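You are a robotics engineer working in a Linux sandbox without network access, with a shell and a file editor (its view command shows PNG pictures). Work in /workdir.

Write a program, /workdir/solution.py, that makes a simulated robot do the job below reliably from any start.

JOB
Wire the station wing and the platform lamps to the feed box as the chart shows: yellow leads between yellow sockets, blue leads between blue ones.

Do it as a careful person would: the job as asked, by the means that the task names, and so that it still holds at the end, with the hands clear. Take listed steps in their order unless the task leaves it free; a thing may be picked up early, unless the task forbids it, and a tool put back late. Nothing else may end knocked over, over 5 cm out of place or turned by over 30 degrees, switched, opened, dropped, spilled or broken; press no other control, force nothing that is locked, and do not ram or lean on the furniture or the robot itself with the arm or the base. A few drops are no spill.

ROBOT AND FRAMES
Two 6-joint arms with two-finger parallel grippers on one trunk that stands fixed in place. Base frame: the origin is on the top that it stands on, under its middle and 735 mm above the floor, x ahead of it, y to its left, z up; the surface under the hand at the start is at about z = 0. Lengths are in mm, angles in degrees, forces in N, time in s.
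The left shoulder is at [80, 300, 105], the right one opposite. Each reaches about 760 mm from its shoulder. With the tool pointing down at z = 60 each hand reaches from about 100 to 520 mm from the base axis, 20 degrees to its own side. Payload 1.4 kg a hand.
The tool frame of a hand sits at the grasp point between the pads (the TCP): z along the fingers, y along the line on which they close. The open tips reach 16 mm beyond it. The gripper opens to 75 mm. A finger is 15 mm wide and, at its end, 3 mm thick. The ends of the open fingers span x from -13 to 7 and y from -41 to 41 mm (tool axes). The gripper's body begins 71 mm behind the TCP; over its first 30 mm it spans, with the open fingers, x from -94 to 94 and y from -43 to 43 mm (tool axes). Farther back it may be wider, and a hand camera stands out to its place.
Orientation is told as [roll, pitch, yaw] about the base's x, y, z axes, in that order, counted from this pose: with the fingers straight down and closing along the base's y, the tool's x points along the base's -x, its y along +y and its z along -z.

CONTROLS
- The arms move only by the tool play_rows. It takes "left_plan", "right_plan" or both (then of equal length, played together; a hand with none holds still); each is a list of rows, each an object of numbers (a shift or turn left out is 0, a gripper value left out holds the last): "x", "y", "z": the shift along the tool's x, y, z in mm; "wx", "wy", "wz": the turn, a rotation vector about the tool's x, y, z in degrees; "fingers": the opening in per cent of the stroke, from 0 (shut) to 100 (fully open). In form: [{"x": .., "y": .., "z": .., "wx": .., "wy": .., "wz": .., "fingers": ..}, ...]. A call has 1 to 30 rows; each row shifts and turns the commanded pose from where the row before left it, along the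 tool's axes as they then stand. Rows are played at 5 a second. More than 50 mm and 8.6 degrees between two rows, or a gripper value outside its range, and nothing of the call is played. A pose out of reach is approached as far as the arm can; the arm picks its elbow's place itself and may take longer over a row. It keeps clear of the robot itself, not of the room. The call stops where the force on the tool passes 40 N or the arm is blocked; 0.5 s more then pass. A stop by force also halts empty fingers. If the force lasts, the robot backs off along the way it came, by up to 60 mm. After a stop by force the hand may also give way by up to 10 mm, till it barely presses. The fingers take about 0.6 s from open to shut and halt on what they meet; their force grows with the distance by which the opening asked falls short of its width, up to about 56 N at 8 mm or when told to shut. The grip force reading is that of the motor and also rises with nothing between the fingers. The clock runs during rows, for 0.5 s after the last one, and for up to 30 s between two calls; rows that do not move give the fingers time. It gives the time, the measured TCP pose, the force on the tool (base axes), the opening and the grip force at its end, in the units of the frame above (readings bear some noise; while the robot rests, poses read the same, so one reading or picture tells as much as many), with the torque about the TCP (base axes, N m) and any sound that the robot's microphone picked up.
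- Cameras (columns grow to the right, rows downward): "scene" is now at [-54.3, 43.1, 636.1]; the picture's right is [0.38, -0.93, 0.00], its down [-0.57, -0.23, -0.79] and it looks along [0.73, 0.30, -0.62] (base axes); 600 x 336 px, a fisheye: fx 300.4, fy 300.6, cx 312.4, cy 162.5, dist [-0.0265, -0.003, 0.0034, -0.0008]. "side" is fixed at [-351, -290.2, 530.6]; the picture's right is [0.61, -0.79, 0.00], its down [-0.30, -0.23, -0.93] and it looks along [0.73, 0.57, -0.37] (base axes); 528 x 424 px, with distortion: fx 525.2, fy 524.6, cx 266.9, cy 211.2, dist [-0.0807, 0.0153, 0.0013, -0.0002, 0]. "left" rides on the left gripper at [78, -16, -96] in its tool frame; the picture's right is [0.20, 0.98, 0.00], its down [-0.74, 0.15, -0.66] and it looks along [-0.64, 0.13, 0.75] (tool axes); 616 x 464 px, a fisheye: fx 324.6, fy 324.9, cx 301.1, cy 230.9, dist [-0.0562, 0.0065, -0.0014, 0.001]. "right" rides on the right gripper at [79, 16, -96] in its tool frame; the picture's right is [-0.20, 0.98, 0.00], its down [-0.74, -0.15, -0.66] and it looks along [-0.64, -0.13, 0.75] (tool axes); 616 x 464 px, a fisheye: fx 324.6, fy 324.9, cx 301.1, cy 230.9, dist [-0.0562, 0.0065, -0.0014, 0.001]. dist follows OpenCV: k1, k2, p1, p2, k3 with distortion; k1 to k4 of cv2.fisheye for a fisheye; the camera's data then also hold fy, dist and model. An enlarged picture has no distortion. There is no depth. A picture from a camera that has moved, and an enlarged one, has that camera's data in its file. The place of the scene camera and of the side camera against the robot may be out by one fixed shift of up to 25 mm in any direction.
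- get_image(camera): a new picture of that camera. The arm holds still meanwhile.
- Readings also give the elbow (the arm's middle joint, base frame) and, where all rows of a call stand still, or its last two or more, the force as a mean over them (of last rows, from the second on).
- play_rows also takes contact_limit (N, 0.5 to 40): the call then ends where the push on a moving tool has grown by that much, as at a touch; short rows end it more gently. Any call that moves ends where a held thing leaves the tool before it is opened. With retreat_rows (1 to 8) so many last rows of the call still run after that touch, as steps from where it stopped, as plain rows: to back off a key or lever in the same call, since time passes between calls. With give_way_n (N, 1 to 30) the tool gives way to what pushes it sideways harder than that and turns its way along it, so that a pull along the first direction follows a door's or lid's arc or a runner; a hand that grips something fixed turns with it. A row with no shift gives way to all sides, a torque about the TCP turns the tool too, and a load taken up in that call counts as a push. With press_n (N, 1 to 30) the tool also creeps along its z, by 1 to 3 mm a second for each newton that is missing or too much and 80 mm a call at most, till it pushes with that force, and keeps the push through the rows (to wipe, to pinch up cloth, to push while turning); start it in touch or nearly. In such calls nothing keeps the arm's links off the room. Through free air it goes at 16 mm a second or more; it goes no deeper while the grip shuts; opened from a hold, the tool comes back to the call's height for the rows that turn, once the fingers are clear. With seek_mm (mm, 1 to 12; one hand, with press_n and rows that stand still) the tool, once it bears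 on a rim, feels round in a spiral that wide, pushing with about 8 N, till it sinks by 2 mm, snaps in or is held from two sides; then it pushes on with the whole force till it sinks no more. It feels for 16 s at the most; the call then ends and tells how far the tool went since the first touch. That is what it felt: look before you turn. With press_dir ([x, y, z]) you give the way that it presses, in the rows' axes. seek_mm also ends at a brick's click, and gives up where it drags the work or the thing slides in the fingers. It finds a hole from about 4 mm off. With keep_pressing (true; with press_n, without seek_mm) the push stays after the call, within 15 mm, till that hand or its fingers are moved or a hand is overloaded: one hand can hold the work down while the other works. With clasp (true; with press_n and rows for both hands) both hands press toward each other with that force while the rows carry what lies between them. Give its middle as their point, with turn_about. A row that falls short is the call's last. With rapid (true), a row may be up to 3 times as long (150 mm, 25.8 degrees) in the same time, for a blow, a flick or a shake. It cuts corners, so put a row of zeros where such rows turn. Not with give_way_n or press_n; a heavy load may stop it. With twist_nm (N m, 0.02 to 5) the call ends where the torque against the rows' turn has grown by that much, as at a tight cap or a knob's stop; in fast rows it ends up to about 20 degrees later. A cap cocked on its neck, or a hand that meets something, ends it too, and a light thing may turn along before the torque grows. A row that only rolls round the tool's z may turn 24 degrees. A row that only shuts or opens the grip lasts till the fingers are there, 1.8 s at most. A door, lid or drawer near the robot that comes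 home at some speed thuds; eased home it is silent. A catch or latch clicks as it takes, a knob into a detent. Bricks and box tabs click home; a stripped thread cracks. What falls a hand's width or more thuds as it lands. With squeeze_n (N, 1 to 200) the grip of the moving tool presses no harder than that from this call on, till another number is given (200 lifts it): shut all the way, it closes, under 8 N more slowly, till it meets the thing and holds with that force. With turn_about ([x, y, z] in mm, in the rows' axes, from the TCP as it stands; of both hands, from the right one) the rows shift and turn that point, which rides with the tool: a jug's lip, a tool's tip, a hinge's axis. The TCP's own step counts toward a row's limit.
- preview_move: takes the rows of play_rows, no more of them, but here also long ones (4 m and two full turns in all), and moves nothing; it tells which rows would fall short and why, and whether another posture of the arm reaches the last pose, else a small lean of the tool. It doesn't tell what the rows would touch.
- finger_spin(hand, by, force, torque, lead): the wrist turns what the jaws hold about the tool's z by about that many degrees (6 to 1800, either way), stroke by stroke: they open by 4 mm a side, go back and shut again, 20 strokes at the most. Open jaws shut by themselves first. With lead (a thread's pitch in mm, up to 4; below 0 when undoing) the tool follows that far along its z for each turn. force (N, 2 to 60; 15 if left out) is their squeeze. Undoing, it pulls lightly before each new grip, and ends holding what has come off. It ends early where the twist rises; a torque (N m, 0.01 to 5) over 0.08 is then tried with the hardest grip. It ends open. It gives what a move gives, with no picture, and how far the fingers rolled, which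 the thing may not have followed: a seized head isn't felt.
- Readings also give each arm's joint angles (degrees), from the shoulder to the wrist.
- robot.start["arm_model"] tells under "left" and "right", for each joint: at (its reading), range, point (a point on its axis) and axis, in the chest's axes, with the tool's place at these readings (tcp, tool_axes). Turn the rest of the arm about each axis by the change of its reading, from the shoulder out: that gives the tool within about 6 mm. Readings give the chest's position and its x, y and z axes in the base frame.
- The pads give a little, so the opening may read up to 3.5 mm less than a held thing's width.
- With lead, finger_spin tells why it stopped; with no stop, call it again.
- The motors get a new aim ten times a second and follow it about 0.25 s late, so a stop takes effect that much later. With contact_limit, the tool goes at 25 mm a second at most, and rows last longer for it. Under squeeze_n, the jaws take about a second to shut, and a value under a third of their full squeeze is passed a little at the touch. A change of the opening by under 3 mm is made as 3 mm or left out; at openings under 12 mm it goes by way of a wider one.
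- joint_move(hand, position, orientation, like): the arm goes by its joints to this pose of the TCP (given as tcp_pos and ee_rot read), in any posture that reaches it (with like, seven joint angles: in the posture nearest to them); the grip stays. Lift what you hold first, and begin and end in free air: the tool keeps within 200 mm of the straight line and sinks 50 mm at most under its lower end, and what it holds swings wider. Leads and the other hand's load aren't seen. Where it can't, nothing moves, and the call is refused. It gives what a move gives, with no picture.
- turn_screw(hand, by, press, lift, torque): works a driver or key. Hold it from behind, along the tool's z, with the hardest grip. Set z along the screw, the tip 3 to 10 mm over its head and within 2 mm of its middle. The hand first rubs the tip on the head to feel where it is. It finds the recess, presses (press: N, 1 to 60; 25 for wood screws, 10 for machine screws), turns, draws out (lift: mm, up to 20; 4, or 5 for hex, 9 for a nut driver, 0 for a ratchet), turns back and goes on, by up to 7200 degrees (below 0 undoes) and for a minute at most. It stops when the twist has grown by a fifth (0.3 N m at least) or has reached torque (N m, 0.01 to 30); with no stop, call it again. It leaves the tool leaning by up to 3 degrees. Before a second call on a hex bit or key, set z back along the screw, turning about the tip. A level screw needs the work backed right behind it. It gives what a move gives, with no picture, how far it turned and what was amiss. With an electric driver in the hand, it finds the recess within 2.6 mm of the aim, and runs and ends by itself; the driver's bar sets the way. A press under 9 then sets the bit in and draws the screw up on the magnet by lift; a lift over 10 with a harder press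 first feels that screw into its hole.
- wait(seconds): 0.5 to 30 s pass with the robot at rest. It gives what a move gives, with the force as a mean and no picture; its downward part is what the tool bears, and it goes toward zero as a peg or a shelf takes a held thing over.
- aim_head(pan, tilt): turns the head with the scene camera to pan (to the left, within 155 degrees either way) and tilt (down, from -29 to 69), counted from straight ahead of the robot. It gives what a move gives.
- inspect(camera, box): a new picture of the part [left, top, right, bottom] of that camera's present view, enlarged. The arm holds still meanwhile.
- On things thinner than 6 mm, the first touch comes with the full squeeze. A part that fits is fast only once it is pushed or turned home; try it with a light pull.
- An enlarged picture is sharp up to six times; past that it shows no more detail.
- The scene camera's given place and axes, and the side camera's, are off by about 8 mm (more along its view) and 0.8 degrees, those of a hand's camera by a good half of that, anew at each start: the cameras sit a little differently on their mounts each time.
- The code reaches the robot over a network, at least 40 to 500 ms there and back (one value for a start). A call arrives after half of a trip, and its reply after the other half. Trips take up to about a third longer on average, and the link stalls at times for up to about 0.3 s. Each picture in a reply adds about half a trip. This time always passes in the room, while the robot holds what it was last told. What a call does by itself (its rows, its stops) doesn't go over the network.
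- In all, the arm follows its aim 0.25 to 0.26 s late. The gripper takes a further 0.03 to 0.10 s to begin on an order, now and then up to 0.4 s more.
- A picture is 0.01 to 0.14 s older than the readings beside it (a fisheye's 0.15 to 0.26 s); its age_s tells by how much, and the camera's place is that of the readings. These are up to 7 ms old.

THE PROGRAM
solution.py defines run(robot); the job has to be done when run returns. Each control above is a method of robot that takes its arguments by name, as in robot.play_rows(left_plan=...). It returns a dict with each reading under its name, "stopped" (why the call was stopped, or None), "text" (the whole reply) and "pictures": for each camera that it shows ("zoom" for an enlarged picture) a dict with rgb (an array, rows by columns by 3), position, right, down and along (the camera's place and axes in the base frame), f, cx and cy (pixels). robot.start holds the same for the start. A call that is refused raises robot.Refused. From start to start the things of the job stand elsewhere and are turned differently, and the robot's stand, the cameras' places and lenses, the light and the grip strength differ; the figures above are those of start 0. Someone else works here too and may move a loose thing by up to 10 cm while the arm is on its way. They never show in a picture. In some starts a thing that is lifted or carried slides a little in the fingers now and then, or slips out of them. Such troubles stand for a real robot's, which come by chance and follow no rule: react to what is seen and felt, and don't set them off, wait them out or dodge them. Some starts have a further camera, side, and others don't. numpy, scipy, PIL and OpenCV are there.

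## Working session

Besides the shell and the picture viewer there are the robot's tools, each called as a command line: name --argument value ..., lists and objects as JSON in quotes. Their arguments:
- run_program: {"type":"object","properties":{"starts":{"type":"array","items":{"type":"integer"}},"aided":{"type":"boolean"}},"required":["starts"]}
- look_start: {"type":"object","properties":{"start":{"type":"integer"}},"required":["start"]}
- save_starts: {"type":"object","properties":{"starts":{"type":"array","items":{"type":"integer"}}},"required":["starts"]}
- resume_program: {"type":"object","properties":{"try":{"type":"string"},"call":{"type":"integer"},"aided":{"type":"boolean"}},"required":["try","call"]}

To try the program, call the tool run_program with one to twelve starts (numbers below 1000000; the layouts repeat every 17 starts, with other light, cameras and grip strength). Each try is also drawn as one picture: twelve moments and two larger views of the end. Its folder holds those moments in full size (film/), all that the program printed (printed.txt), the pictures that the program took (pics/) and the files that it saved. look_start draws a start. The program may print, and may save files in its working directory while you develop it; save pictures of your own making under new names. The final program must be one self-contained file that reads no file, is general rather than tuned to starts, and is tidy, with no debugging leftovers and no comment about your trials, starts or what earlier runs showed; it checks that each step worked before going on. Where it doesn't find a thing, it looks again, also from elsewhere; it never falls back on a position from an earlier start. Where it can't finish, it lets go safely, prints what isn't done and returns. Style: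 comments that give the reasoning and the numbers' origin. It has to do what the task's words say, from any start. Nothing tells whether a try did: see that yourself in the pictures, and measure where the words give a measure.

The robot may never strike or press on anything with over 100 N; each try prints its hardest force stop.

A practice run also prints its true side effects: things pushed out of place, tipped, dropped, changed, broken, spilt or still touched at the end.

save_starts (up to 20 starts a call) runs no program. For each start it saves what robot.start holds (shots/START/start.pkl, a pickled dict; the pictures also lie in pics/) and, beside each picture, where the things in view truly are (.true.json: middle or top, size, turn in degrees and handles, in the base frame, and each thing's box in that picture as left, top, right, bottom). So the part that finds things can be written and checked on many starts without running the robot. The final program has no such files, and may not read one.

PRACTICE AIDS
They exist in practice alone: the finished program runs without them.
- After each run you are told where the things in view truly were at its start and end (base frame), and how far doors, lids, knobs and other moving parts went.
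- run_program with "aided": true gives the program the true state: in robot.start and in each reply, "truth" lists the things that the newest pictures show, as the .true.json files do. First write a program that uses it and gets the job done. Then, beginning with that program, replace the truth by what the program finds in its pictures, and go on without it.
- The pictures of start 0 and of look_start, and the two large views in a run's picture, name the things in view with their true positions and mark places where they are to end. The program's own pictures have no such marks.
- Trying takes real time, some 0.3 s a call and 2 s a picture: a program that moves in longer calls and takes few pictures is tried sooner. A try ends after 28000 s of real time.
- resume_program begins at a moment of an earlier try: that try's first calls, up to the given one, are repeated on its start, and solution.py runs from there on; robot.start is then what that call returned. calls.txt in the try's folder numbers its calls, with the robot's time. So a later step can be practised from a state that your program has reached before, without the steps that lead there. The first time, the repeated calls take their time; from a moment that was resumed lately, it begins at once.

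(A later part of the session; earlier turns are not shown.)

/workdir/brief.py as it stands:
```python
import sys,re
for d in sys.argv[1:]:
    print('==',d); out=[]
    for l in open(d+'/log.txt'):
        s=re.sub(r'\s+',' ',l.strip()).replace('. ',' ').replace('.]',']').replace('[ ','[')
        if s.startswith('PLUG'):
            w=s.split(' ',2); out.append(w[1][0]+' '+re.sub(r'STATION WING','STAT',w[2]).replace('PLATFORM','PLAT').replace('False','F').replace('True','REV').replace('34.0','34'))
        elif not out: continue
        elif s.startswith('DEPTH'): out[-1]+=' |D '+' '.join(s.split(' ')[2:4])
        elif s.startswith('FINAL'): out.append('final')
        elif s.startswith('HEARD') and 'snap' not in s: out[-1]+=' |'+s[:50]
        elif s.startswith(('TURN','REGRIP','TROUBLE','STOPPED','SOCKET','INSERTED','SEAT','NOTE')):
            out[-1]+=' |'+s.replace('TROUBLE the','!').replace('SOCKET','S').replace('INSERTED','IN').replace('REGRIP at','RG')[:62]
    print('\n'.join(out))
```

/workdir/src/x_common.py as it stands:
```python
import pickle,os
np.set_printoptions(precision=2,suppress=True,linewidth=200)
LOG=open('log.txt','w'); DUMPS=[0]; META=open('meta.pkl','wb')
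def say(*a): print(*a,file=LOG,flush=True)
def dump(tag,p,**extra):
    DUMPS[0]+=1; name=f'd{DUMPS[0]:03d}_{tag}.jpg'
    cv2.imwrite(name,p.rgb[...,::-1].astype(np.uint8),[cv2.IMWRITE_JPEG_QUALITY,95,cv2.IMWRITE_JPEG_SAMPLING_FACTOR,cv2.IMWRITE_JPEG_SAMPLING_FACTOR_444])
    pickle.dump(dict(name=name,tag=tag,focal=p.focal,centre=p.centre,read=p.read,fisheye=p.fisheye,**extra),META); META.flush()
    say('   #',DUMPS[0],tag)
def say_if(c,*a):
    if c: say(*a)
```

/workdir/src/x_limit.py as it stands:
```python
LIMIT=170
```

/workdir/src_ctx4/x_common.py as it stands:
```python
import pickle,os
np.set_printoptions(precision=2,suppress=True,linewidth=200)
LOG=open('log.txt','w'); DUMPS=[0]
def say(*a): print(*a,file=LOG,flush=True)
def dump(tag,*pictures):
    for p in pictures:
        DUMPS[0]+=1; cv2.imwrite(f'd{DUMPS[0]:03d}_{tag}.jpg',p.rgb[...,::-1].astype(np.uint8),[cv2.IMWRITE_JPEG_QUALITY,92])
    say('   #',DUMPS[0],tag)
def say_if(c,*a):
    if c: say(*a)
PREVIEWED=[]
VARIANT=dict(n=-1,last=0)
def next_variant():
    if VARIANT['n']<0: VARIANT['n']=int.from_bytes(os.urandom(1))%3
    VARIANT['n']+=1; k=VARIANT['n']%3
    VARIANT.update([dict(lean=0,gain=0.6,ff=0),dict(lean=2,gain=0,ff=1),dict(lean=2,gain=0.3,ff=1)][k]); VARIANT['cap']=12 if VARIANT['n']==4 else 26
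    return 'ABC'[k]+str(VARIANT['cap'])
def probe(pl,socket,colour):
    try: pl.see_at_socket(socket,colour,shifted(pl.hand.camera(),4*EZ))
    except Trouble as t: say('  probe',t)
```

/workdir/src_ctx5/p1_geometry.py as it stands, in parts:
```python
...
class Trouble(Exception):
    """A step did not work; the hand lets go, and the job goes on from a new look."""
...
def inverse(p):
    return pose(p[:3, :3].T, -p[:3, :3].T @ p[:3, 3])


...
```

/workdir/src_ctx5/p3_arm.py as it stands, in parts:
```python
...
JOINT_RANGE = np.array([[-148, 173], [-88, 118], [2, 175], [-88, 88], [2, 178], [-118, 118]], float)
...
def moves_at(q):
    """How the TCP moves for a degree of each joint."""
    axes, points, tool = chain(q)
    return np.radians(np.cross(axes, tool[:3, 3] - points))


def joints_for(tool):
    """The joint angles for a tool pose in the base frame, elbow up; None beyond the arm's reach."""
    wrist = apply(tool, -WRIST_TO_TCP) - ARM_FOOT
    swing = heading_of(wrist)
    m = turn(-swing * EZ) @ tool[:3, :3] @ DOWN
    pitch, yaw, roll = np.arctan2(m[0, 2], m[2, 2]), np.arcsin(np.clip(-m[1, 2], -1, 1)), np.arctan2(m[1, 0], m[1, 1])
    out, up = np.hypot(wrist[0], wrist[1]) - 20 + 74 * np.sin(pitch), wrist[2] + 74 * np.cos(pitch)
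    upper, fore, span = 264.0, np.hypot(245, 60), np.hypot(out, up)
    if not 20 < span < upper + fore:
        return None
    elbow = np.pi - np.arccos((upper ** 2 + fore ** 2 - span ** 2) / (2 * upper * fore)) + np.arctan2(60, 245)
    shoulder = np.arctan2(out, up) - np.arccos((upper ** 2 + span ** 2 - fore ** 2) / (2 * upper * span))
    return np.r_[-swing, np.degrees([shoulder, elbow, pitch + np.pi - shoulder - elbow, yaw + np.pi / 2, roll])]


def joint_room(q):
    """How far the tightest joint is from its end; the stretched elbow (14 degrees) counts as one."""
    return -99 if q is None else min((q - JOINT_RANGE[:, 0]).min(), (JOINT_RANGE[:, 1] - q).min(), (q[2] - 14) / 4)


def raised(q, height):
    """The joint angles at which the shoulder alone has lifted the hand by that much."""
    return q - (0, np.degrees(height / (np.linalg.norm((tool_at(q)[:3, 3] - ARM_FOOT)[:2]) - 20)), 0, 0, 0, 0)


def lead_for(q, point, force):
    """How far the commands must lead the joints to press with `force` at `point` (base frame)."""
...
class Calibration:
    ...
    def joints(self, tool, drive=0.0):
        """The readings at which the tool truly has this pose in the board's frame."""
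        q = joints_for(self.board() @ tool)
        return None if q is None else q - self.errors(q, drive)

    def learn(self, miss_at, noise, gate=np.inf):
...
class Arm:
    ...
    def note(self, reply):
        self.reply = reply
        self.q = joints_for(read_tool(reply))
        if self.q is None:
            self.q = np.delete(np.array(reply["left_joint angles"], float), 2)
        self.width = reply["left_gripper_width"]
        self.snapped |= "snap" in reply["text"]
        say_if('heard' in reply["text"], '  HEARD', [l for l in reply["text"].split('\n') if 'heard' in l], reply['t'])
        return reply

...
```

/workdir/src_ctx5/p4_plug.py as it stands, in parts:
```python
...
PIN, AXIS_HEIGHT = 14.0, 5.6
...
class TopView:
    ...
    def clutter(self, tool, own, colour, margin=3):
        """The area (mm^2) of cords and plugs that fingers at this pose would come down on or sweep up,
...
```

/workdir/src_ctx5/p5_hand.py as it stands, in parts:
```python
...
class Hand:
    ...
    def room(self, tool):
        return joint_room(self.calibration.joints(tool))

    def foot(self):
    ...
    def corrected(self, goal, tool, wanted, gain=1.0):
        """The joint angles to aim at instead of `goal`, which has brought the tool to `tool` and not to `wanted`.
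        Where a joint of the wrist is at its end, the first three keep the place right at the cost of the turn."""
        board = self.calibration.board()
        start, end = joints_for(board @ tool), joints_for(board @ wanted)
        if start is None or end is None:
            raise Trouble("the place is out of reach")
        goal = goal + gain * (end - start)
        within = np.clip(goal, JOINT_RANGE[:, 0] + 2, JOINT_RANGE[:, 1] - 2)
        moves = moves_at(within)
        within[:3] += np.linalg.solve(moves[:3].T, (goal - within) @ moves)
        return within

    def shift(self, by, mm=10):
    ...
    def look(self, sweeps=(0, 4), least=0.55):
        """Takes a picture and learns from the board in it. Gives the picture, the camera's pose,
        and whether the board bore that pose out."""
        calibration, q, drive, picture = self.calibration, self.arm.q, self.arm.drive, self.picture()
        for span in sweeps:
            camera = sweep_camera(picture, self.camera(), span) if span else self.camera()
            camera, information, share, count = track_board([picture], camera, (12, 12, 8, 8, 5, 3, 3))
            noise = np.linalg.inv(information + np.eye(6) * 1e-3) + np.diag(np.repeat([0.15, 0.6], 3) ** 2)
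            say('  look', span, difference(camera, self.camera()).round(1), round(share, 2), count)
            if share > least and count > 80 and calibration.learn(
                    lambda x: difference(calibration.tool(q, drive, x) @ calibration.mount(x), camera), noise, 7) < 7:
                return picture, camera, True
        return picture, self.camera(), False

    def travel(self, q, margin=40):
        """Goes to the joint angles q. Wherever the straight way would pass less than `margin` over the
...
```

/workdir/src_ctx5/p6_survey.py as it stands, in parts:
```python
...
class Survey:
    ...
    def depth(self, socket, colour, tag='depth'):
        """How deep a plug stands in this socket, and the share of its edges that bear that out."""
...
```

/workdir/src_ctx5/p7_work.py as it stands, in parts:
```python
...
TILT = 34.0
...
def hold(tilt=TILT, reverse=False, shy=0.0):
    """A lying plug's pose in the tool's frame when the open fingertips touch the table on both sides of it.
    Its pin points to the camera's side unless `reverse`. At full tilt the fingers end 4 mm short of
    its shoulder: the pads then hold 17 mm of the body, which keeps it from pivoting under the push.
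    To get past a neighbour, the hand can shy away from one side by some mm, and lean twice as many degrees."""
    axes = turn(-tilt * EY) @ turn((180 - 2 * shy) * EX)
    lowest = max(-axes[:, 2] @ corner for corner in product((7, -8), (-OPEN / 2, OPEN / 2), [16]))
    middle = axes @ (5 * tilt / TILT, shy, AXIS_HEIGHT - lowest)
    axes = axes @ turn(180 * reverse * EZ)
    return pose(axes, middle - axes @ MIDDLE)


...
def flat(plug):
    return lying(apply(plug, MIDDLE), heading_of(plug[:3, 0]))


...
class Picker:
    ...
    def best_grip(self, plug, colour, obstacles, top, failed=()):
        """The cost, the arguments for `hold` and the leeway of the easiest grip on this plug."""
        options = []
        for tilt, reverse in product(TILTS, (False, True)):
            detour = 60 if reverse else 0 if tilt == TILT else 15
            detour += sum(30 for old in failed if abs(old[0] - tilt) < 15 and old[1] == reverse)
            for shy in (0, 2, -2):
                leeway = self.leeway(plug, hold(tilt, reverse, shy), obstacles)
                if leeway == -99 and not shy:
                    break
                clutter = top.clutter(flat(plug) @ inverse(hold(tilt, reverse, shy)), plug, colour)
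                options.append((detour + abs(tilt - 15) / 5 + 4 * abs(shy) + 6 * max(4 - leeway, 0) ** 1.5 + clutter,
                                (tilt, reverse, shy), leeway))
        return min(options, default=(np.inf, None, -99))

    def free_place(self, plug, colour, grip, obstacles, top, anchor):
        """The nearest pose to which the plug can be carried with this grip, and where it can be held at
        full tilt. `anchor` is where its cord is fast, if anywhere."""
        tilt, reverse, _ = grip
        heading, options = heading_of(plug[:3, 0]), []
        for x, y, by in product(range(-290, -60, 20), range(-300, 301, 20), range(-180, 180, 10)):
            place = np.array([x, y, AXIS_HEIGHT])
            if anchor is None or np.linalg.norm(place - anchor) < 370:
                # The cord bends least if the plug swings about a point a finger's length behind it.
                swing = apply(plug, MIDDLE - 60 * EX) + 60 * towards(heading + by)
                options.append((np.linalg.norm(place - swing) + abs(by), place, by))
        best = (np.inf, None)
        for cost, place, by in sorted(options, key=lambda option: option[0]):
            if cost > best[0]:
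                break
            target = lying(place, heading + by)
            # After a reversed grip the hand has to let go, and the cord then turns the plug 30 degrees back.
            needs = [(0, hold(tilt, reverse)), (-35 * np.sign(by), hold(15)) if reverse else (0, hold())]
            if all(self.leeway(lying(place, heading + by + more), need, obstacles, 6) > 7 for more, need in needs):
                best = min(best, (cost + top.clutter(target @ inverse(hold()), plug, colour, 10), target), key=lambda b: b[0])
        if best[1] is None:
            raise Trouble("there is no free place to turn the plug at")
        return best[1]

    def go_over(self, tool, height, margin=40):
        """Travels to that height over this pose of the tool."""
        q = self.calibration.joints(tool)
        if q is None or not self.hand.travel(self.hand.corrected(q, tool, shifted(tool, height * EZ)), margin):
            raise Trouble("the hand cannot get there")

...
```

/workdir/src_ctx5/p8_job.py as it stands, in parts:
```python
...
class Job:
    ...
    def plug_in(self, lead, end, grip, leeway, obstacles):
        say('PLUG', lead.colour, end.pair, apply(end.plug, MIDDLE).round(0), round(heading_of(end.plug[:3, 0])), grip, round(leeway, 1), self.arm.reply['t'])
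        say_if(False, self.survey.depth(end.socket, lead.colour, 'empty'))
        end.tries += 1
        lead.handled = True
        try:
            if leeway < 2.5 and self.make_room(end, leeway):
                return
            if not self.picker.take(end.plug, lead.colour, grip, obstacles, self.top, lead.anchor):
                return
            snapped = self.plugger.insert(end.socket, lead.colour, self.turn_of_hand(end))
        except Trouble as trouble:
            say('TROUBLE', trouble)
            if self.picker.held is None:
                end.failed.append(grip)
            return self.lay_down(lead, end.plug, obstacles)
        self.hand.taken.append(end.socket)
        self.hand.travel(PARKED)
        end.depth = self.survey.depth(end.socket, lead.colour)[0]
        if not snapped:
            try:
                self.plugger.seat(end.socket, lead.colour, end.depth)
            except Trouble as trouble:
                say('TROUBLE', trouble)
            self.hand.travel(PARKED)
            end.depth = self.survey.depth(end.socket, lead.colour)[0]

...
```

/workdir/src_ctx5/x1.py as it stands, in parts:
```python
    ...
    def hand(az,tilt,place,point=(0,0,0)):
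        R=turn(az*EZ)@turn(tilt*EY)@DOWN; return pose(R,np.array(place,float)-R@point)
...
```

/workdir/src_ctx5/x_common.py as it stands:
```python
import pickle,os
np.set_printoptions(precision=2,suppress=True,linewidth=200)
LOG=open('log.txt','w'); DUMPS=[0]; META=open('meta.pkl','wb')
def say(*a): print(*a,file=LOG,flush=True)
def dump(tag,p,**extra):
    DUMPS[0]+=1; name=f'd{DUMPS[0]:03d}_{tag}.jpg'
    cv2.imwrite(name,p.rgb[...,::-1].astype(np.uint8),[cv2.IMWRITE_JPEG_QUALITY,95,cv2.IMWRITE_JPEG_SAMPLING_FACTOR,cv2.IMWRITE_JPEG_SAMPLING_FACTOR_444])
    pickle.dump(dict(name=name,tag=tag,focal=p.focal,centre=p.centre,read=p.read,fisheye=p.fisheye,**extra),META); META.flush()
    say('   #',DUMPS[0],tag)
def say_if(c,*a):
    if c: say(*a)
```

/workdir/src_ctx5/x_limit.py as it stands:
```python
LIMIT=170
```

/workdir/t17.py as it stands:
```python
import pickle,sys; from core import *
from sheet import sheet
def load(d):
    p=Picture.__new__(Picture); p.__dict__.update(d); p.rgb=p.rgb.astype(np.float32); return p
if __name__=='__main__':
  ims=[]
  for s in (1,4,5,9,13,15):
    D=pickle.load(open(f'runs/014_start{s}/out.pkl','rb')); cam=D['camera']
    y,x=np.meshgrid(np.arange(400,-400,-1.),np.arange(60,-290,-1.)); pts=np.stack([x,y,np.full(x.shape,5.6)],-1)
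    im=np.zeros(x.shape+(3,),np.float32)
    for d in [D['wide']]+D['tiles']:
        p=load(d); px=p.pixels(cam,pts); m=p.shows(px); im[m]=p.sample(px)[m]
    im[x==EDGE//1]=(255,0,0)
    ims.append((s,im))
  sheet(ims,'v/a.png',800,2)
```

```bash
cd /workdir && cat runs/018_start43/log.txt | cut -c1-200 | head -150; cat t21.py
```

```text
board [488.   188.22  -0.  ] -44.6801695872482
  look 0 [  0.2   0.1   1.8  -7.5 -12.5   5. ] 0.35 160
  look 5 [-2.6  1.8  4.   1.6 -6.7  6.9] 0.92 405
  look 0 [-0.2 -0.8 -0.7  3.4  3.7 -4.8] 0.92 298
  look 0 [ 0.   0.   0.3  0.9 -2.4  0.4] 0.8 396
  look 0 [-0.   0.6 -0.3  1.1  0.9  2.1] 0.9 498
cal [ -0.23  -0.18   0.29   3.02  -0.6    3.33   0.     0.03   0.03   0.25   0.39  -0.     0.24   0.04   0.03   0.05   0.15   0.06  -0.     0.01  -0.34   4.95   1.29  -0.95  -0.36   0.3   -0.21 -12.44
  -0.16  -1.44]
  survey blue 0.98 0.9 [-228.  -52.    6.] 87
  survey blue 0.98 0.85 [-188.  -54.    6.] 87
  survey blue 0.94 0.8 [-39. 106.   6.] -94
  survey blue 0.93 0.86 [-79. 109.   6.] -94
  survey yellow 1.0 0.91 [ -75. -110.    5.] 82
  survey yellow 0.98 0.84 [ -36. -115.    5.] 83
  survey yellow 0.98 0.89 [-185.   37.    6.] -113
  survey yellow 0.97 0.9 [-221.   53.    6.] -113
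  survey yellow 0.63 0.31 [ -35. -132.    6.] -76
  survey yellow 0.61 0.34 [-116.  280.    5.] 29
  survey yellow 0.6 0.3 [-218.   68.    5.] 86
   # 1 survey
    option yellow PLATFORM [ -36. -115.    5.] 83 20 105 (15, False, -2) -1.7
    option blue STATION WING [-39. 106.   6.] -94 24 61 (-25, False, 2) 1.1
PLUG blue STATION WING [-39. 106.   6.] -94 (-25, False, 2) 1.1 27.4
  EMPTY 197.8 7.7 0.55 [(17, np.float64(0.4)), (17, np.float64(0.43)), (17, np.float64(0.39)), (10, np.float64(0.36)), (8, np.float64(0.55)), (9, np.float64(0.36)), (6, np.float64(0.35)), (5, np.float
   # 2 empty
  NUDGE 12 [-27.45 106.22   0.  ] [-17, -13, -22, -10, -28, 13, 8, 17, -99, 20] 13 6.9
  look 0 [-0.3 -0.3  0.1  0.1  1.9  0.5] 0.8 202
   # 3 find
  lying [-38.9 107.5   4.9] -94 [ 0. -0.] 0.86 (0, 0, 0, 0)
   # 4 lying
  lying [-38.6 107.6   4.8] -94 [ 0. -0.] 0.87 (0, 0, 0, 0)
   # 5 lying
  hover -1.4 -3.4 3.0
  lying [-38.8 107.8   5.1] -94 [ 0. -0.] 0.84 (0, 0, 0, 0)
   # 6 lying
  hover -2.8 0.7 1.1
  lying [-38.7 107.8   5.2] -94 [ 0. -0.] 0.85 (0, 0, 0, 0)
   # 7 lying
  hover -1.1 0.5 -0.4
  landed [-0.55  0.86  1.33] [-1.9, 0.4, 4.4]
  stroke 14.8 [-26.54 108.29   0.77] [-1.9, 0.4, 4.4]
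  stroke 14.3 [-27.03 108.71   2.02] [5.5, -0.9, 2.3]
  stroke 10.2 [-31.13 108.88   1.9 ] [5.5, -1.6, 3.9]
  stroke 2.6 [-38.73 107.83   1.77] [6.6, -0.6, 2.6]
  stroke -0.5 [-41.8  106.9    1.85] [4.8, -0.6, 1.6]
   # 8 nudged
  survey blue 0.98 0.89 [-228.  -52.    6.] 87
  survey blue 0.98 0.82 [-188.  -54.    5.] 87
  survey blue 0.97 0.89 [-56. 110.   6.] -108
  survey blue 0.94 0.8 [-79. 109.   6.] -94
  survey yellow 1.0 0.9 [ -75. -110.    6.] 82
  survey yellow 0.99 0.88 [ -36. -115.    6.] 83
  survey yellow 0.98 0.89 [-185.   37.    6.] -113
  survey yellow 0.97 0.9 [-221.   53.    6.] -113
  survey yellow 0.62 0.31 [ -35. -131.    6.] -76
  survey yellow 0.61 0.2 [-117.  283.    6.] 38
  survey yellow 0.6 0.31 [-218.   68.    5.] 86
   # 9 survey
    option yellow PLATFORM [ -36. -115.    6.] 83 20 105 (15, False, -2) -1.7
PLUG yellow PLATFORM [ -36. -115.    6.] 83 (15, False, -2) -1.7 65.8
  EMPTY -197.8 12.7 0.12 [(14, np.float64(0.09)), (14, np.float64(0.05)), (13, np.float64(0.12)), (9, np.float64(0.08)), (8, np.float64(0.07)), (9, np.float64(0.09)), (4, np.float64(0.06)), (4, np.flo
   # 10 empty
  NUDGE 12 [ -25.91 -115.2     0.  ] [15, 20, 8, 26, 1, 25, 24, 26, 22, 27] 15 5.4
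  look 0 [ 0.5  0.1  0.  -0.8 -0.8  1.1] 0.95 241
   # 11 find
  lying [ -34.8 -115.     4.7] 82 [-1. -0.] 0.9 (0, 0, 0, 0)
   # 12 lying
  lying [ -34.8 -114.9    4.5] 82 [-0. -1.] 0.86 (0, 0, 0, 0)
   # 13 lying
  hover -0.7 0.2 0.6
  landed [ 0.09 -1.21  8.97] [-5.7, 3.8, 10.5]
  stroke 13.5 [ -23.9  -115.      7.77] [-5.7, 3.8, 10.5]
  stroke 13.8 [ -23.62 -114.39    9.76] [2.0, -3.2, 2.0]
  stroke -0.9 [ -38.3  -116.94    5.1 ] [2.6, -2.4, -0.9]
   # 14 nudged
  survey blue 0.98 0.89 [-228.  -52.    6.] 87
  survey blue 0.98 0.85 [-188.  -54.    6.] 87
  survey blue 0.97 0.89 [-56. 110.   6.] -108
  survey blue 0.94 0.82 [-79. 109.   6.] -94
  survey yellow 1.0 0.8 [ -47. -115.    6.] 90
  survey yellow 1.0 0.89 [ -75. -110.    5.] 82
  survey yellow 0.98 0.89 [-185.   37.    6.] -113
  survey yellow 0.97 0.9 [-221.   53.    6.] -113
  survey yellow 0.61 0.2 [-117.  282.    5.] 40
  survey yellow 0.6 0.3 [-217.   68.    5.] 86
   # 15 survey
    option yellow PLATFORM [ -47. -115.    6.] 90 40 18 (5, False, 0) 3.7
PLUG yellow PLATFORM [ -47. -115.    6.] 90 (5, False, 0) 3.7 98.4
  EMPTY -197.8 12.9 0.12 [(14, np.float64(0.1)), (14, np.float64(0.07)), (13, np.float64(0.12)), (9, np.float64(0.09)), (8, np.float64(0.1)), (9, np.float64(0.1)), (4, np.float64(0.05)), (3, np.float6
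   # 16 empty
  look 0 [ 0.2 -0.2 -0.   0.5 -0.2  0.5] 0.8 220
   # 17 find
  lying [ -47.  -114.2    4.8] 89 [-0. -0.] 0.92 (0, 0, 0, 0)
   # 18 lying
  lying [ -46.6 -113.7    4.6] 89 [ 0. -0.] 0.89 (0, 0, 0, 0)
   # 19 lying
  hover -0.5 -0.2 -0.7
  landed [-0.7   0.27  0.78] [-0.3, -0.3, 4.2]
  grip 11.4 123.3
  held [ -2. -29.  -0.] [ 1.3 -0.9  2.4] 0.83 11.4
   # 20 held
  REGRIP at [-130. -120.    6.] 90
  down -0.7041245616546918 [-3.4, 0.4, 9.3]
  pivoted [ 2.05 -0.27 -0.71  1.11 -1.13  4.95] 12.4 [-1.5, -0.1, 4.3]
  grip 11.5 140.4
  held [ 1.  3. -0.] [ 3.5 -0.9 -0. ] 0.88 11.5
   # 21 held
  SOCKET -197.8 0
  look 0 [-0.2  0.1 -0.1  0.3 -1.3  0.4] 1.0 384
   # 22 aim
  held [ 1.  2. -1.] [ 3.9 -0.7 -0.2] 0.85 11.5
   # 23 held
  held [ 1.  2. -0.] [ 3.9 -0.7 -0.2] 0.86 11.5
   # 24 held
  socket tip [1.1 3.1 8.1] lean [-2. -0.] 0.95 390 [-0.2, 0.1, 0.9]
  held [ 1.  2. -0.] [ 3.9 -0.7 -0.1] 0.84 11.5
   # 25 held
  socket tip [-2.3 -0.1  1.4] lean [-1.3  0.2] 0.85 360 [-0.1, 0.7, 0.7]
  held [ 1.  2. -0.] [ 3.9 -0.7 -0. ] 0.83 11.5
   # 26 held
  socket tip [ 2.5 -0.7  5.1] lean [-2.2  0.2] 0.94 373 [0.9, 0.5, 1.4]
  held [1. 2. 0.] [ 3.8 -0.7 -0. ] 0.79 11.5
   # 27 held
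  socket tip [ 1.6 -1.2  4.2] lean [-2.1  0.2] 0.93 376 [0.6, 0.4, 0.3]
  held [1. 2. 0.] [ 3.9 -0.7 -0.3] 0.84 11.5
   # 28 held
  socket tip [-0.4  0.4  2.2] lean [-1.9  0.2] 0.93 384 [-0.4, 0.5, 0.6]
  press 8 [-0.1  2.3  2.9  7.2  0.3 -0.2] [2.8 1.  6.7] [-0.08, -0.08, -0.04] [ 0.3  0.8 -0.2 -1.5 -0.7 -6.1]
  held [1. 2. 0.] [ 3.9 -0.7 -0.2] 0.81 11.5
   # 29 held
  socket tip [ 0.3  0.1 -7.9] lean [-0.7  0.4] 0.88 369 [2.8, -1.2, 6.7]
  press 10 [0.  3.3 3.3 9.4 0.3 0. ] [-0.1 -0.2 10.3] [-0.07, 0.01, -0.02] [ 0.   0.3 -0.1 -1.  -0.  -3.3]
  HEARD ['heard: snap'] 176.6
  press 12 [ 0.   3.6  3.9 11.5  0.3  0.1] [ 0.3  0.6 14.2] [-0.01, -0.02, 0.02] [ 0.2  0.8 -0.3 -2.2  0.1 -8.2]
  INSERTED True 182.2
  DEPTH -197.8 13.2 0.71 [(14, np.float64(0.71)), (14, np.float64(0.71)), (14, np.float64(0.45)), (13, np.float64(0.71)), (10, np.float64(0.31)), (13, np.float64(0.46)), (5, np.float64(0.51)), (4, np.
   # 30 depth
  survey blue 0.98 0.87 [-228.  -52.    6.] 87
  survey blue 0.98 0.82 [-188.  -54.    6.] 87
  survey blue 0.97 0.9 [-56. 110.   6.] -107
  survey blue 0.94 0.84 [-79. 109.   6.] -94
  survey yellow 0.99 0.84 [ -82. -109.    6.] 96
  survey yellow 0.98 0.9 [-221.   53.    6.] -113
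  survey yellow 0.97 0.88 [-185.   37.    6.] -113
  survey yellow 0.61 0.22 [-117.  284.    6.] 39
  survey yellow 0.6 0.3 [ -83. -132.    6.] -103
  survey yellow 0.6 0.28 [-218.   68.    5.] 86
   # 31 survey
    option blue STATION WING [-56. 110.   6.] -107 48 49 (-25, False, -2) 2.2
FINAL
import pickle,time,sys; import core; from core import *
from t17 import load
core.say=lambda *a:print(*a); core.say_if=lambda *a:None; core.dump=lambda *a,**k:None
np.set_printoptions(precision=1,suppress=True,linewidth=200)
class R: pass
class Stop(Exception): pass
def land(*a): raise Stop
for s in (1,4,9,13,15):
    D=pickle.load(open(f'runs/014_start{s}/out.pkl','rb')); cam=D['camera']
    r=R(); r.start=pickle.load(open(f'shots/{s}/start.pkl','rb'))
    job=Job(r); job.hand=Hand(r,job.arm,D['board']); job.picker=Picker(job.hand); job.picker.land=land
    job.top=top=TopView([(load(d),cam) for d in D['tiles']+[D['wide']]],(-450,-520),(60,520))
    for c in OUTSIDE: job.leads+=pair_up(c,[p for p,_ in top.plugs(c) if p[0,3]<EDGE][:4])
    print('start',s)
    ends=[(l,e) for l in job.leads for e in l.ends]
    for l,e in ends:
        if e.plug[0,3]<-65: continue
        t0=time.time(); ob=job.hand.obstacles(o.plug for _,o in ends if o is not e)
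        print(l.colour,e.pair,apply(e.plug,MIDDLE),round(heading_of(e.plug[:3,0])),job.picker.best_grip(e.plug,l.colour,ob,top),round(time.time()-t0,1))
        try: job.make_room(e,0)
        except Stop: pass
```

```bash
cd /workdir && python3 brief.py runs/017_start17 runs/017_start41 | cut -c1-220; ls runs/017_start17 | head -5; tail -30 runs/017_start17/printed.txt | cut -c1-250
```

```text
== runs/017_start17
y LAMPS [-89 -53 5] 115 (34, F, -3) 23.5 |! fingers do not come to rest beside the plug
b STAT [-61 136 6] -66 (-5, F, 0) 56.8 |RG [-70 0 6] -56 |! plug is not in the fingers
b STAT [-71 4 6] -66 (34, F, 0) 115.5 |S 197.8 0 A26 |! pin does not come to rest over the socket
b WING [-105 86 5] -35 (34, F, -3) 194.8 |S -94.95 0 B12 |IN False 12 259.7 |D 9.7 0.73 |SEAT -94.95 9.65118138345084 26 0 30 |SEATED True 20 285.7 |D 10.7 0.55
b STAT [-134 -23 5] 173 (15, F, 0) 290.4 |RG [-190 0 6] 153 |S 197.8 0 C26 |IN False 26 365.9 |D 9.8 0.88 |SEAT 197.8 9.81825872758143 26 45 30 |SEATED True 20 392.8 |D 13.9 0.84
y PLAT [-55 -38 5] 118 (-25, F, 0) 398.1 |RG [-150 -40 6] 118 |! plug in the fingers is not clearly seen
y PLAT [-150 -41 5] 134 (34, F, 0) 449.1 |S -197.8 0 A26 |IN True 22 511.5 |D 12.9 0.7
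y LAMPS [-92 -57 5] 109 (34, F, 0) 516.6 |S 94.95 0 B26 |IN True 12 565.0 |D 13.9 0.7
b LAMPS [-233 -59 5] 114 (34, F, 0) 570.1 |S 60.95 0 C26 |IN True 12 616.3 |D 13.9 0.76
b PLAT [-197 -37 5] 170 (34, F, 0) 621.3 |S -231.8 0 A26 |IN True 26 694.0 |D 12.2 0.63
y STAT [-168 50 6] -169 (-15, F, -7) 699.1 |RG [-210 20 6] 171 |S 231.8 10 B26 |IN True 16 774.0 |D 14.3 0.61
y WING [-252 24 5] -159 (15, F, 0) 779.2 |RG [-290 40 6] -169 |S -60.95 0 C26 |IN True 26 856.1 |D 12.1 0.77
final |D 13.9 0.79 |D 10.4 0.47 |D 14.2 0.66 |D 13.3 0.67 |D 13.8 0.68 |D 12.1 0.78 |D 13.8 0.74 |D 13.6 0.73
== runs/017_start41
b WING [-123 95 5] -103 (34, F, 0) 26.7 |S -94.95 0 B26 |IN True 14 77.9 |D 14.5 0.71
b STAT [-80 81 5] -143 (-5, F, 0) 83.5 |RG [-110 180 6] -103 |S 197.8 0 C26 |IN True 12 148.4 |D 14.3 0.73
y LAMPS [-111 -33 6] 117 (5, F, 0) 153.9 |RG [-170 -120 6] -153 |S 94.95 0 A26 |IN True 20 225.5 |D 13.9 0.73
y PLAT [-73 -12 6] 132 (-5, F, 0) 230.9 |RG [-110 100 6] 92 |RG [-110 100 6] 92 |RG [-110 100 6] 92 |! plug is not clearly seen
y PLAT [-117 113 5] 125 (15, F, 0) 307.7 |RG [-150 120 6] 105 |RG [-150 120 6] 105 |S -197.8 0 B12 |IN False 12 392.5 |D 9.0 0.79 |SEAT -197.8 8.975009438348017 26 -45 30 |SEATED True 32 428.5 |D 11.7 0.74
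b LAMPS [-216 -20 5] 56 (34, F, 0) 434.5 |S 60.95 0 C26 |IN True 12 487.2 |D 14.6 0.68
b PLAT [-175 -17 6] 155 (15, F, 0) 492.3 |RG [-210 -60 6] -165 |S -231.8 -5 A26 |IN True 22 560.2 |D 11.8 0.85
y STAT [-195 79 5] -100 (34, F, 0) 566.8 |S 231.8 0 B26 |IN True 14 617.8 |D 13.7 0.67
y WING [-233 98 6] -129 (34, F, 0) 623.3 |S -60.95 0 C26 |IN True 10 681.9 |D 14.6 0.6
final |D 13.8 0.72 |D 13.3 0.76 |D 13.9 0.72 |D 11.9 0.84 |D 13.3 0.7 |D 14.6 0.58 |D 13.9 0.64 |D 11.1 0.75
calls.txt
d001_survey.jpg
d002_find.jpg
d003_lying.jpg
d004_lying.jpg
[('Sb', 13.9), ('Wb', 10.4), ('Lb', 14.2), ('Pb', 13.3), ('Sy', 13.8), ('Wy', 12.1), ('Ly', 13.8), ('Py', 13.6)]
```

```bash
cd /workdir && python3 - <<'EOF'
import re
def sub(path, old, new, count=1):
    s=open(path).read()
    assert s.count(old)>=1, (path, old)
    if count==1: assert s.count(old)==1, (path, old, s.count(old))
    open(path,'w').write(s.replace(old,new))
P3='src/p3_arm.py'; P5='src/p5_hand.py'; P7='src/p7_work.py'; P8='src/p8_job.py'
sub(P3,'''    """The joint angles for a tool pose in the base frame, elbow up; None beyond the arm's reach."""''',
 '''    """The joint angles for a tool pose in the base frame, elbow up; beyond its reach the arm points there."""''')
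sub(P3,'''    upper, fore, span = 264.0, np.hypot(245, 60), np.hypot(out, up)
    if not 20 < span < upper + fore:
        return None
''','''    upper, fore = 264.0, np.hypot(245, 60)
    span = np.clip(np.hypot(out, up), 20, upper + fore - 1e-6)
''')
sub(P3,'''def joint_room(q):
    """How far the tightest joint is from its end; the stretched elbow (14 degrees) counts as one."""
    return -99 if q is None else min((q - JOINT_RANGE[:, 0]).min(), (JOINT_RANGE[:, 1] - q).min(), (q[2] - 14) / 4)


''','')
sub(P3,'''        return None if q is None else q - self.errors(q, drive)
''','''        return q - self.errors(q, drive)

    def limits(self, q):
        """The least and the greatest readings: a joint's range binds both its reading and its true angle."""
        errors = self.errors(q, 0.0)
        return JOINT_RANGE[:, 0] - np.minimum(errors, 0), JOINT_RANGE[:, 1] - np.maximum(errors, 0)
''')
sub(P3,'''        if self.q is None:
            self.q = np.delete(np.array(reply["left_joint angles"], float), 2)
''','')
sub(P5,'''        return joint_room(self.calibration.joints(tool))
''','''        """How far the tightest joint is from its end; the stretched elbow (14 degrees) counts as one."""
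        q = self.calibration.joints(tool)
        low, high = self.calibration.limits(q)
        return min((q - low).min(), (high - q).min(), (q[2] - 14.1) / 4)

    def stretch(self, q):
        """With the elbow bent by less than 55 degrees, the hand lies up to 15 mm short of where the
        calibration has it. Gives about that many mm."""
        return 0.4 * max(55 - q[2], 0)
''')
sub(P5,'''        start, end = joints_for(board @ tool), joints_for(board @ wanted)
        if start is None or end is None:
            raise Trouble("the place is out of reach")
        goal = goal + gain * (end - start)
        within = np.clip(goal, JOINT_RANGE[:, 0] + 2, JOINT_RANGE[:, 1] - 2)
        moves = moves_at(within)
        within[:3] += np.linalg.solve(moves[:3].T, (goal - within) @ moves)
        return within
''','''        goal = goal + gain * (joints_for(board @ wanted) - joints_for(board @ tool))
        low, high = self.calibration.limits(goal)
        within = np.clip(goal, low + 2, high - 2)
        moves = moves_at(within)
        within[:3] += np.linalg.solve(moves[:3] @ moves[:3].T + 0.2 * np.eye(3), moves[:3] @ ((goal - within) @ moves))
        within[2] = max(within[2], 18)
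        return within
''')
sub(P5,'''np.diag(np.repeat([0.15, 0.6], 3) ** 2)''','''np.diag(np.repeat([0.15, 0.6 + self.stretch(q)], 3) ** 2)''')
sub(P7,'''        if q is None or not self.hand.travel(''','''        if self.hand.room(tool) < -5 or not self.hand.travel(''')
sub(P7,'''    middle = axes @ (5 * tilt / TILT, shy, AXIS_HEIGHT - lowest)
''','''    middle = axes @ (np.interp(tilt, (-25, 5, TILT), (-6, -2, 5)), shy, AXIS_HEIGHT - lowest)
''')
EOF
grep -n "joint_room\|is None" src/p[3-8]*.py
```

```text
src/p3_arm.py:92:        return nudged(self.mount_read, (self.x if x is None else x)[self.MOUNT])
src/p3_arm.py:96:        return nudged(self.board_seen, (self.x if x is None else x)[self.BOARD])
src/p3_arm.py:100:        x = self.x if x is None else x
src/p4_plug.py:46:        return edges.part(keep if clear is None else keep & clear(apply(plug, edges.points)))
src/p7_work.py:74:            if anchor is None or np.linalg.norm(place - anchor) < 370:
src/p7_work.py:87:        if best[1] is None:
src/p8_job.py:38:        return [end for end in self.ends if end.depth is None]
src/p8_job.py:49:        cost = sum(15 if new is None else np.sqrt(gap(new, old)) * (0.5 if self.handled else 1)
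src/p8_job.py:185:            if self.picker.held is None:
```

```bash
cd /workdir && python3 brief.py runs/016_start* runs/017_start* | cut -c1-200 | grep -n "==\|not in the\|slid\|heard\|STOPPED" | head -70
```

```text
1:== runs/016_start24
3:== runs/016_start25
5:== runs/017_start17
7:b STAT [-61 136 6] -66 (-5, F, 0) 56.8 |RG [-70 0 6] -56 |! plug is not in the fingers
19:== runs/017_start18
20:b WING [-71 51 6] -111 (5, F, 0) 33.7 |RG [-70 -20 6] -71 |! plug is not in the fingers
25:y PLAT [-42 -74 6] 119 (-25, F, -9) 342.5 |! fingers do not come to rest beside the plug |STOPPED stopped in row 3 (left hand): the force on the tool pa |NOTE anchored [0 0 0 0 0 0] [-0.17 0.02 0.08 -
28:b WING [-69 -17 5] -92 (5, F, 0) 477.4 |RG [-110 -80 6] -92 |! plug is not in the fingers
31:y WING [-183 129 6] -85 (5, F, 0) 725.8 |RG [-170 80 6] -45 |! plug is not in the fingers
33:b WING [-78 -37 5] -91 (15, F, 0) 834.9 |RG [-150 -40 6] -81 |! plug is not in the fingers
37:y STAT [-63 -13 6] -96 (5, F, 0) 1172.7 |RG [-250 -20 6] -106 |! plug is not in the fingers
39:== runs/017_start26
49:b STAT [-88 33 6] -83 (15, F, 0) 364.4 |RG [-90 40 6] -53 |! plug is not in the fingers
58:y WING [-219 56 6] -122 (15, F, 0) 802.4 |RG [-250 0 6] -122 |S -60.95 0 C26 |STOPPED stopped in row 5 (left hand): the arm was blocked; the |IN True 24 875.7 |NOTE anchored [-0.52 -2.37 0.69 0.03 -0.
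60:== runs/017_start28
62:b WING [-145 24 6] -95 (15, F, 0) 85.9 |RG [-150 0 6] -75 |! plug is not in the fingers
64:b STAT [-71 8 6] -150 (-25, F, -5) 216.0 |RG [-170 0 6] 170 |RG [-170 0 6] 170 |S 197.8 0 C26 |! plug has slid in the fingers
65:b STAT [-167 -2 5] 164 (34, F, 0) 297.5 |S 197.8 0 A26 |! plug has slid in the fingers
70:y WING [-112 145 5] -52 (15, F, 0) 555.8 |RG [-70 160 6] -22 |! plug is not in the fingers
79:y WING [-71 151 5] -28 (34, F, 0) 1123.0 |S -60.95 0 C26 |STOPPED stopped in row 5 (left hand): the arm was blocked; the |IN False 24 1202.1 |NOTE anchored [-0.69 -1.87 0.31 0.44 -1.66 -0.59] [0.12 0.
81:== runs/017_start30
95:y LAMPS [-69 -120 5] 114 (-25, F, 7) 672.6 |RG [-130 -120 6] 104 |! plug is not in the fingers
107:== runs/017_start32
112:y PLAT [-54 41 6] 132 (-25, F, 0) 291.5 |RG [-170 20 6] 132 |S -197.8 0 C26 |STOPPED stopped in row 5 (left hand): the arm was blocked; the |IN False 18 393.2 |NOTE anchored [-0.69 -2.22 1.03 0.36 -1.
124:y WING [-198 94 6] -97 (5, F, 0) 892.3 |RG [-270 160 6] 163 |S -60.95 0 B26 |STOPPED stopped in row 5 (left hand): the arm was blocked; the |IN False 24 984.2 |NOTE anchored [-0.51 -2.02 1.24 -0.57 -1
127:== runs/017_start38
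129:y PLAT [-38 -63 6] 108 (-25, F, -9) 95.9 |STOPPED stopped in row 9 (left hand): the force on the tool pa |! hand met something over the plug |NOTE anchored [0.07 -2.21 -1.82 -1.46 0.12 0.07] [-0.04 0.
130:y PLAT [-38 -63 6] 108 (-25, F, -9) 124.0 |STOPPED stopped in row 8 (left hand): the force on the tool pa |! hand met something over the plug |NOTE anchored [-0.01 -2.3 -1.55 -1.59 -0.02 -0.06] [-0.06
131:y PLAT [-38 -63 6] 108 (-25, F, -9) 151.7 |STOPPED stopped in row 9 (left hand): the force on the tool pa |! hand met something over the plug |NOTE anchored [0.09 -2.57 -1.36 -1.97 0.13 0.17] [-0.06 0
132:y PLAT [-38 -63 6] 108 (-25, F, -9) 179.8 |STOPPED stopped in row 9 (left hand): the force on the tool pa |! hand met something over the plug |NOTE anchored [0.06 -2.23 -1.58 -1.85 0.03 0.1 ] [-0.08 0
133:y PLAT [-38 -63 6] 108 (-25, F, -9) 208.5 |STOPPED stopped in row 9 (left hand): the force on the tool pa |! hand met something over the plug |NOTE anchored [0.01 -2.33 -1.47 -1.74 0.04 0.01] [-0.04 0
134:y PLAT [-38 -63 6] 108 (-25, F, -9) 236.2 |STOPPED stopped in row 9 (left hand): the force on the tool pa |! hand met something over the plug |NOTE anchored [-0.08 -2.16 -1.62 -1.67 -0.03 -0.11] [-0.0
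146:== runs/017_start41
```

```bash
cd /workdir && cat > edit.py <<'EOF'
P1,P2,P3,P4,P5,P6,P7,P8=[__import__('glob').glob(f'/workdir/src/p{i}_*.py')[0] for i in range(1,9)]
def sub(path, old, new):
    s=open(path).read()
    assert s.count(old)==1, (path, old, s.count(old))
    open(path,'w').write(s.replace(old,new))
EOF
python3 - <<'EOF'
from edit import *
sub(P7,'''                clutter = top.clutter(flat(plug) @ inverse(hold(tilt, reverse, shy)), plug, colour)
                options.append((detour + abs(tilt - 15) / 5 + 4 * abs(shy) + 6 * max(4 - leeway, 0) ** 1.5 + clutter,
''','''                tool = flat(plug) @ inverse(hold(tilt, reverse, shy))
                risk = top.clutter(tool, plug, colour) + self.hand.stretch(self.calibration.joints(tool))
                options.append((detour + abs(tilt - 15) / 5 + 4 * abs(shy) + 6 * max(4 - leeway, 0) ** 1.5 + risk,
''')
sub(P7,'''                best = min(best, (cost + top.clutter(target @ inverse(hold()), plug, colour, 10), target), key=lambda b: b[0])
''','''                tool = target @ inverse(hold())
                cost += top.clutter(tool, plug, colour, 10) + 8 * self.hand.stretch(self.calibration.joints(tool))
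                best = min(best, (cost, target), key=lambda b: b[0])
''')
sub(P8,'''        say_if(False, self.survey.depth(end.socket, lead.colour, 'empty'))
''','')
EOF
echo "LIMIT=1500" > src/x_limit.py; python3 build.py src/x_common.py src/x_limit.py && python3 t21.py 2>&1 | cut -c1-160 | head -40; sed -i "s/'TURN','REGRIP',/'TURN','REGRIP','NUDGE',/" brief.py
```

```text
start 1
blue STATION WING [-37.   34.    5.6] -100 (np.float64(94.9119692635012), (-25, False, 2), np.float64(-0.841210493180192)) 0.0
  NUDGE 12 [-26.6  34.    0. ] [-8, -4, -13, 0, -20, 16, 13, 19, 7, 22] 16 6.0
yellow PLATFORM [-44.  -74.    5.6] 120 (np.float64(64.72518103502526), (-25, False, -2), np.float64(1.0290491526211447)) 0.1
  NUDGE 12 [-30. -74.   0.] [6, 12, 0, 16, -6, 23, 21, 24, 18, 26] 12 7.4
start 4
yellow PLATFORM [-40.  -62.    5.6] 110 (np.float64(80.02987323736058), (-25, False, -2), np.float64(0.3389593319864481)) 0.1
  NUDGE 12 [-28.1 -62.    0. ] [29, 29, 28, 28, 21, 29, 28, 29, 28, 26] 29 7.5
start 9
blue STATION WING [-39.  104.    5.6] -100 (np.float64(62.846692833348385), (-25, False, 2), np.float64(0.9571860933586507)) 0.0
  NUDGE 9 [-27.6 104.    0. ] [-16, -12, -21, -9, -27, 12, 6, 16, -10, 19] 12 7.0
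yellow PLATFORM [ -35.  -113.     5.6] 80 (np.float64(102.46479824394517), (15, False, 0), np.float64(-1.9674396034731565)) 0.1
  NUDGE 12 [ -25.6 -113.     0. ] [14, 20, 8, 25, 1, 25, 23, 26, 21, 27] 14 5.0
start 13
yellow PLATFORM [ -39.  -101.     5.6] 120 (np.float64(120.81874980306337), (-15, False, -2), np.float64(-1.2326826141107325)) 0.1
  NUDGE 15 [ -27.6 -101.     0. ] [13, 19, 7, 24, 0, 24, 22, 25, 21, 26] 13 7.0
start 15
blue STATION WING [-55.  116.    5.6] -110 (np.float64(21.0), (-15, False, 0), np.float64(11.460380468743072)) 0.0
  NUDGE 6 [-40.6 116.    0. ] [-15, -11, -20, -8, -26, 11, 5, 15, -10, 19] 11 20.0
blue PLATFORM [-39.  -48.    5.6] 90 (np.float64(142.5328836383093), (-5, False, -2), np.float64(0.8507067596277818)) 0.1
  NUDGE 9 [-27.8 -48.    0. ] [6, 11, 1, 16, -6, 22, 20, 23, 17, 25] 11 3.7
```

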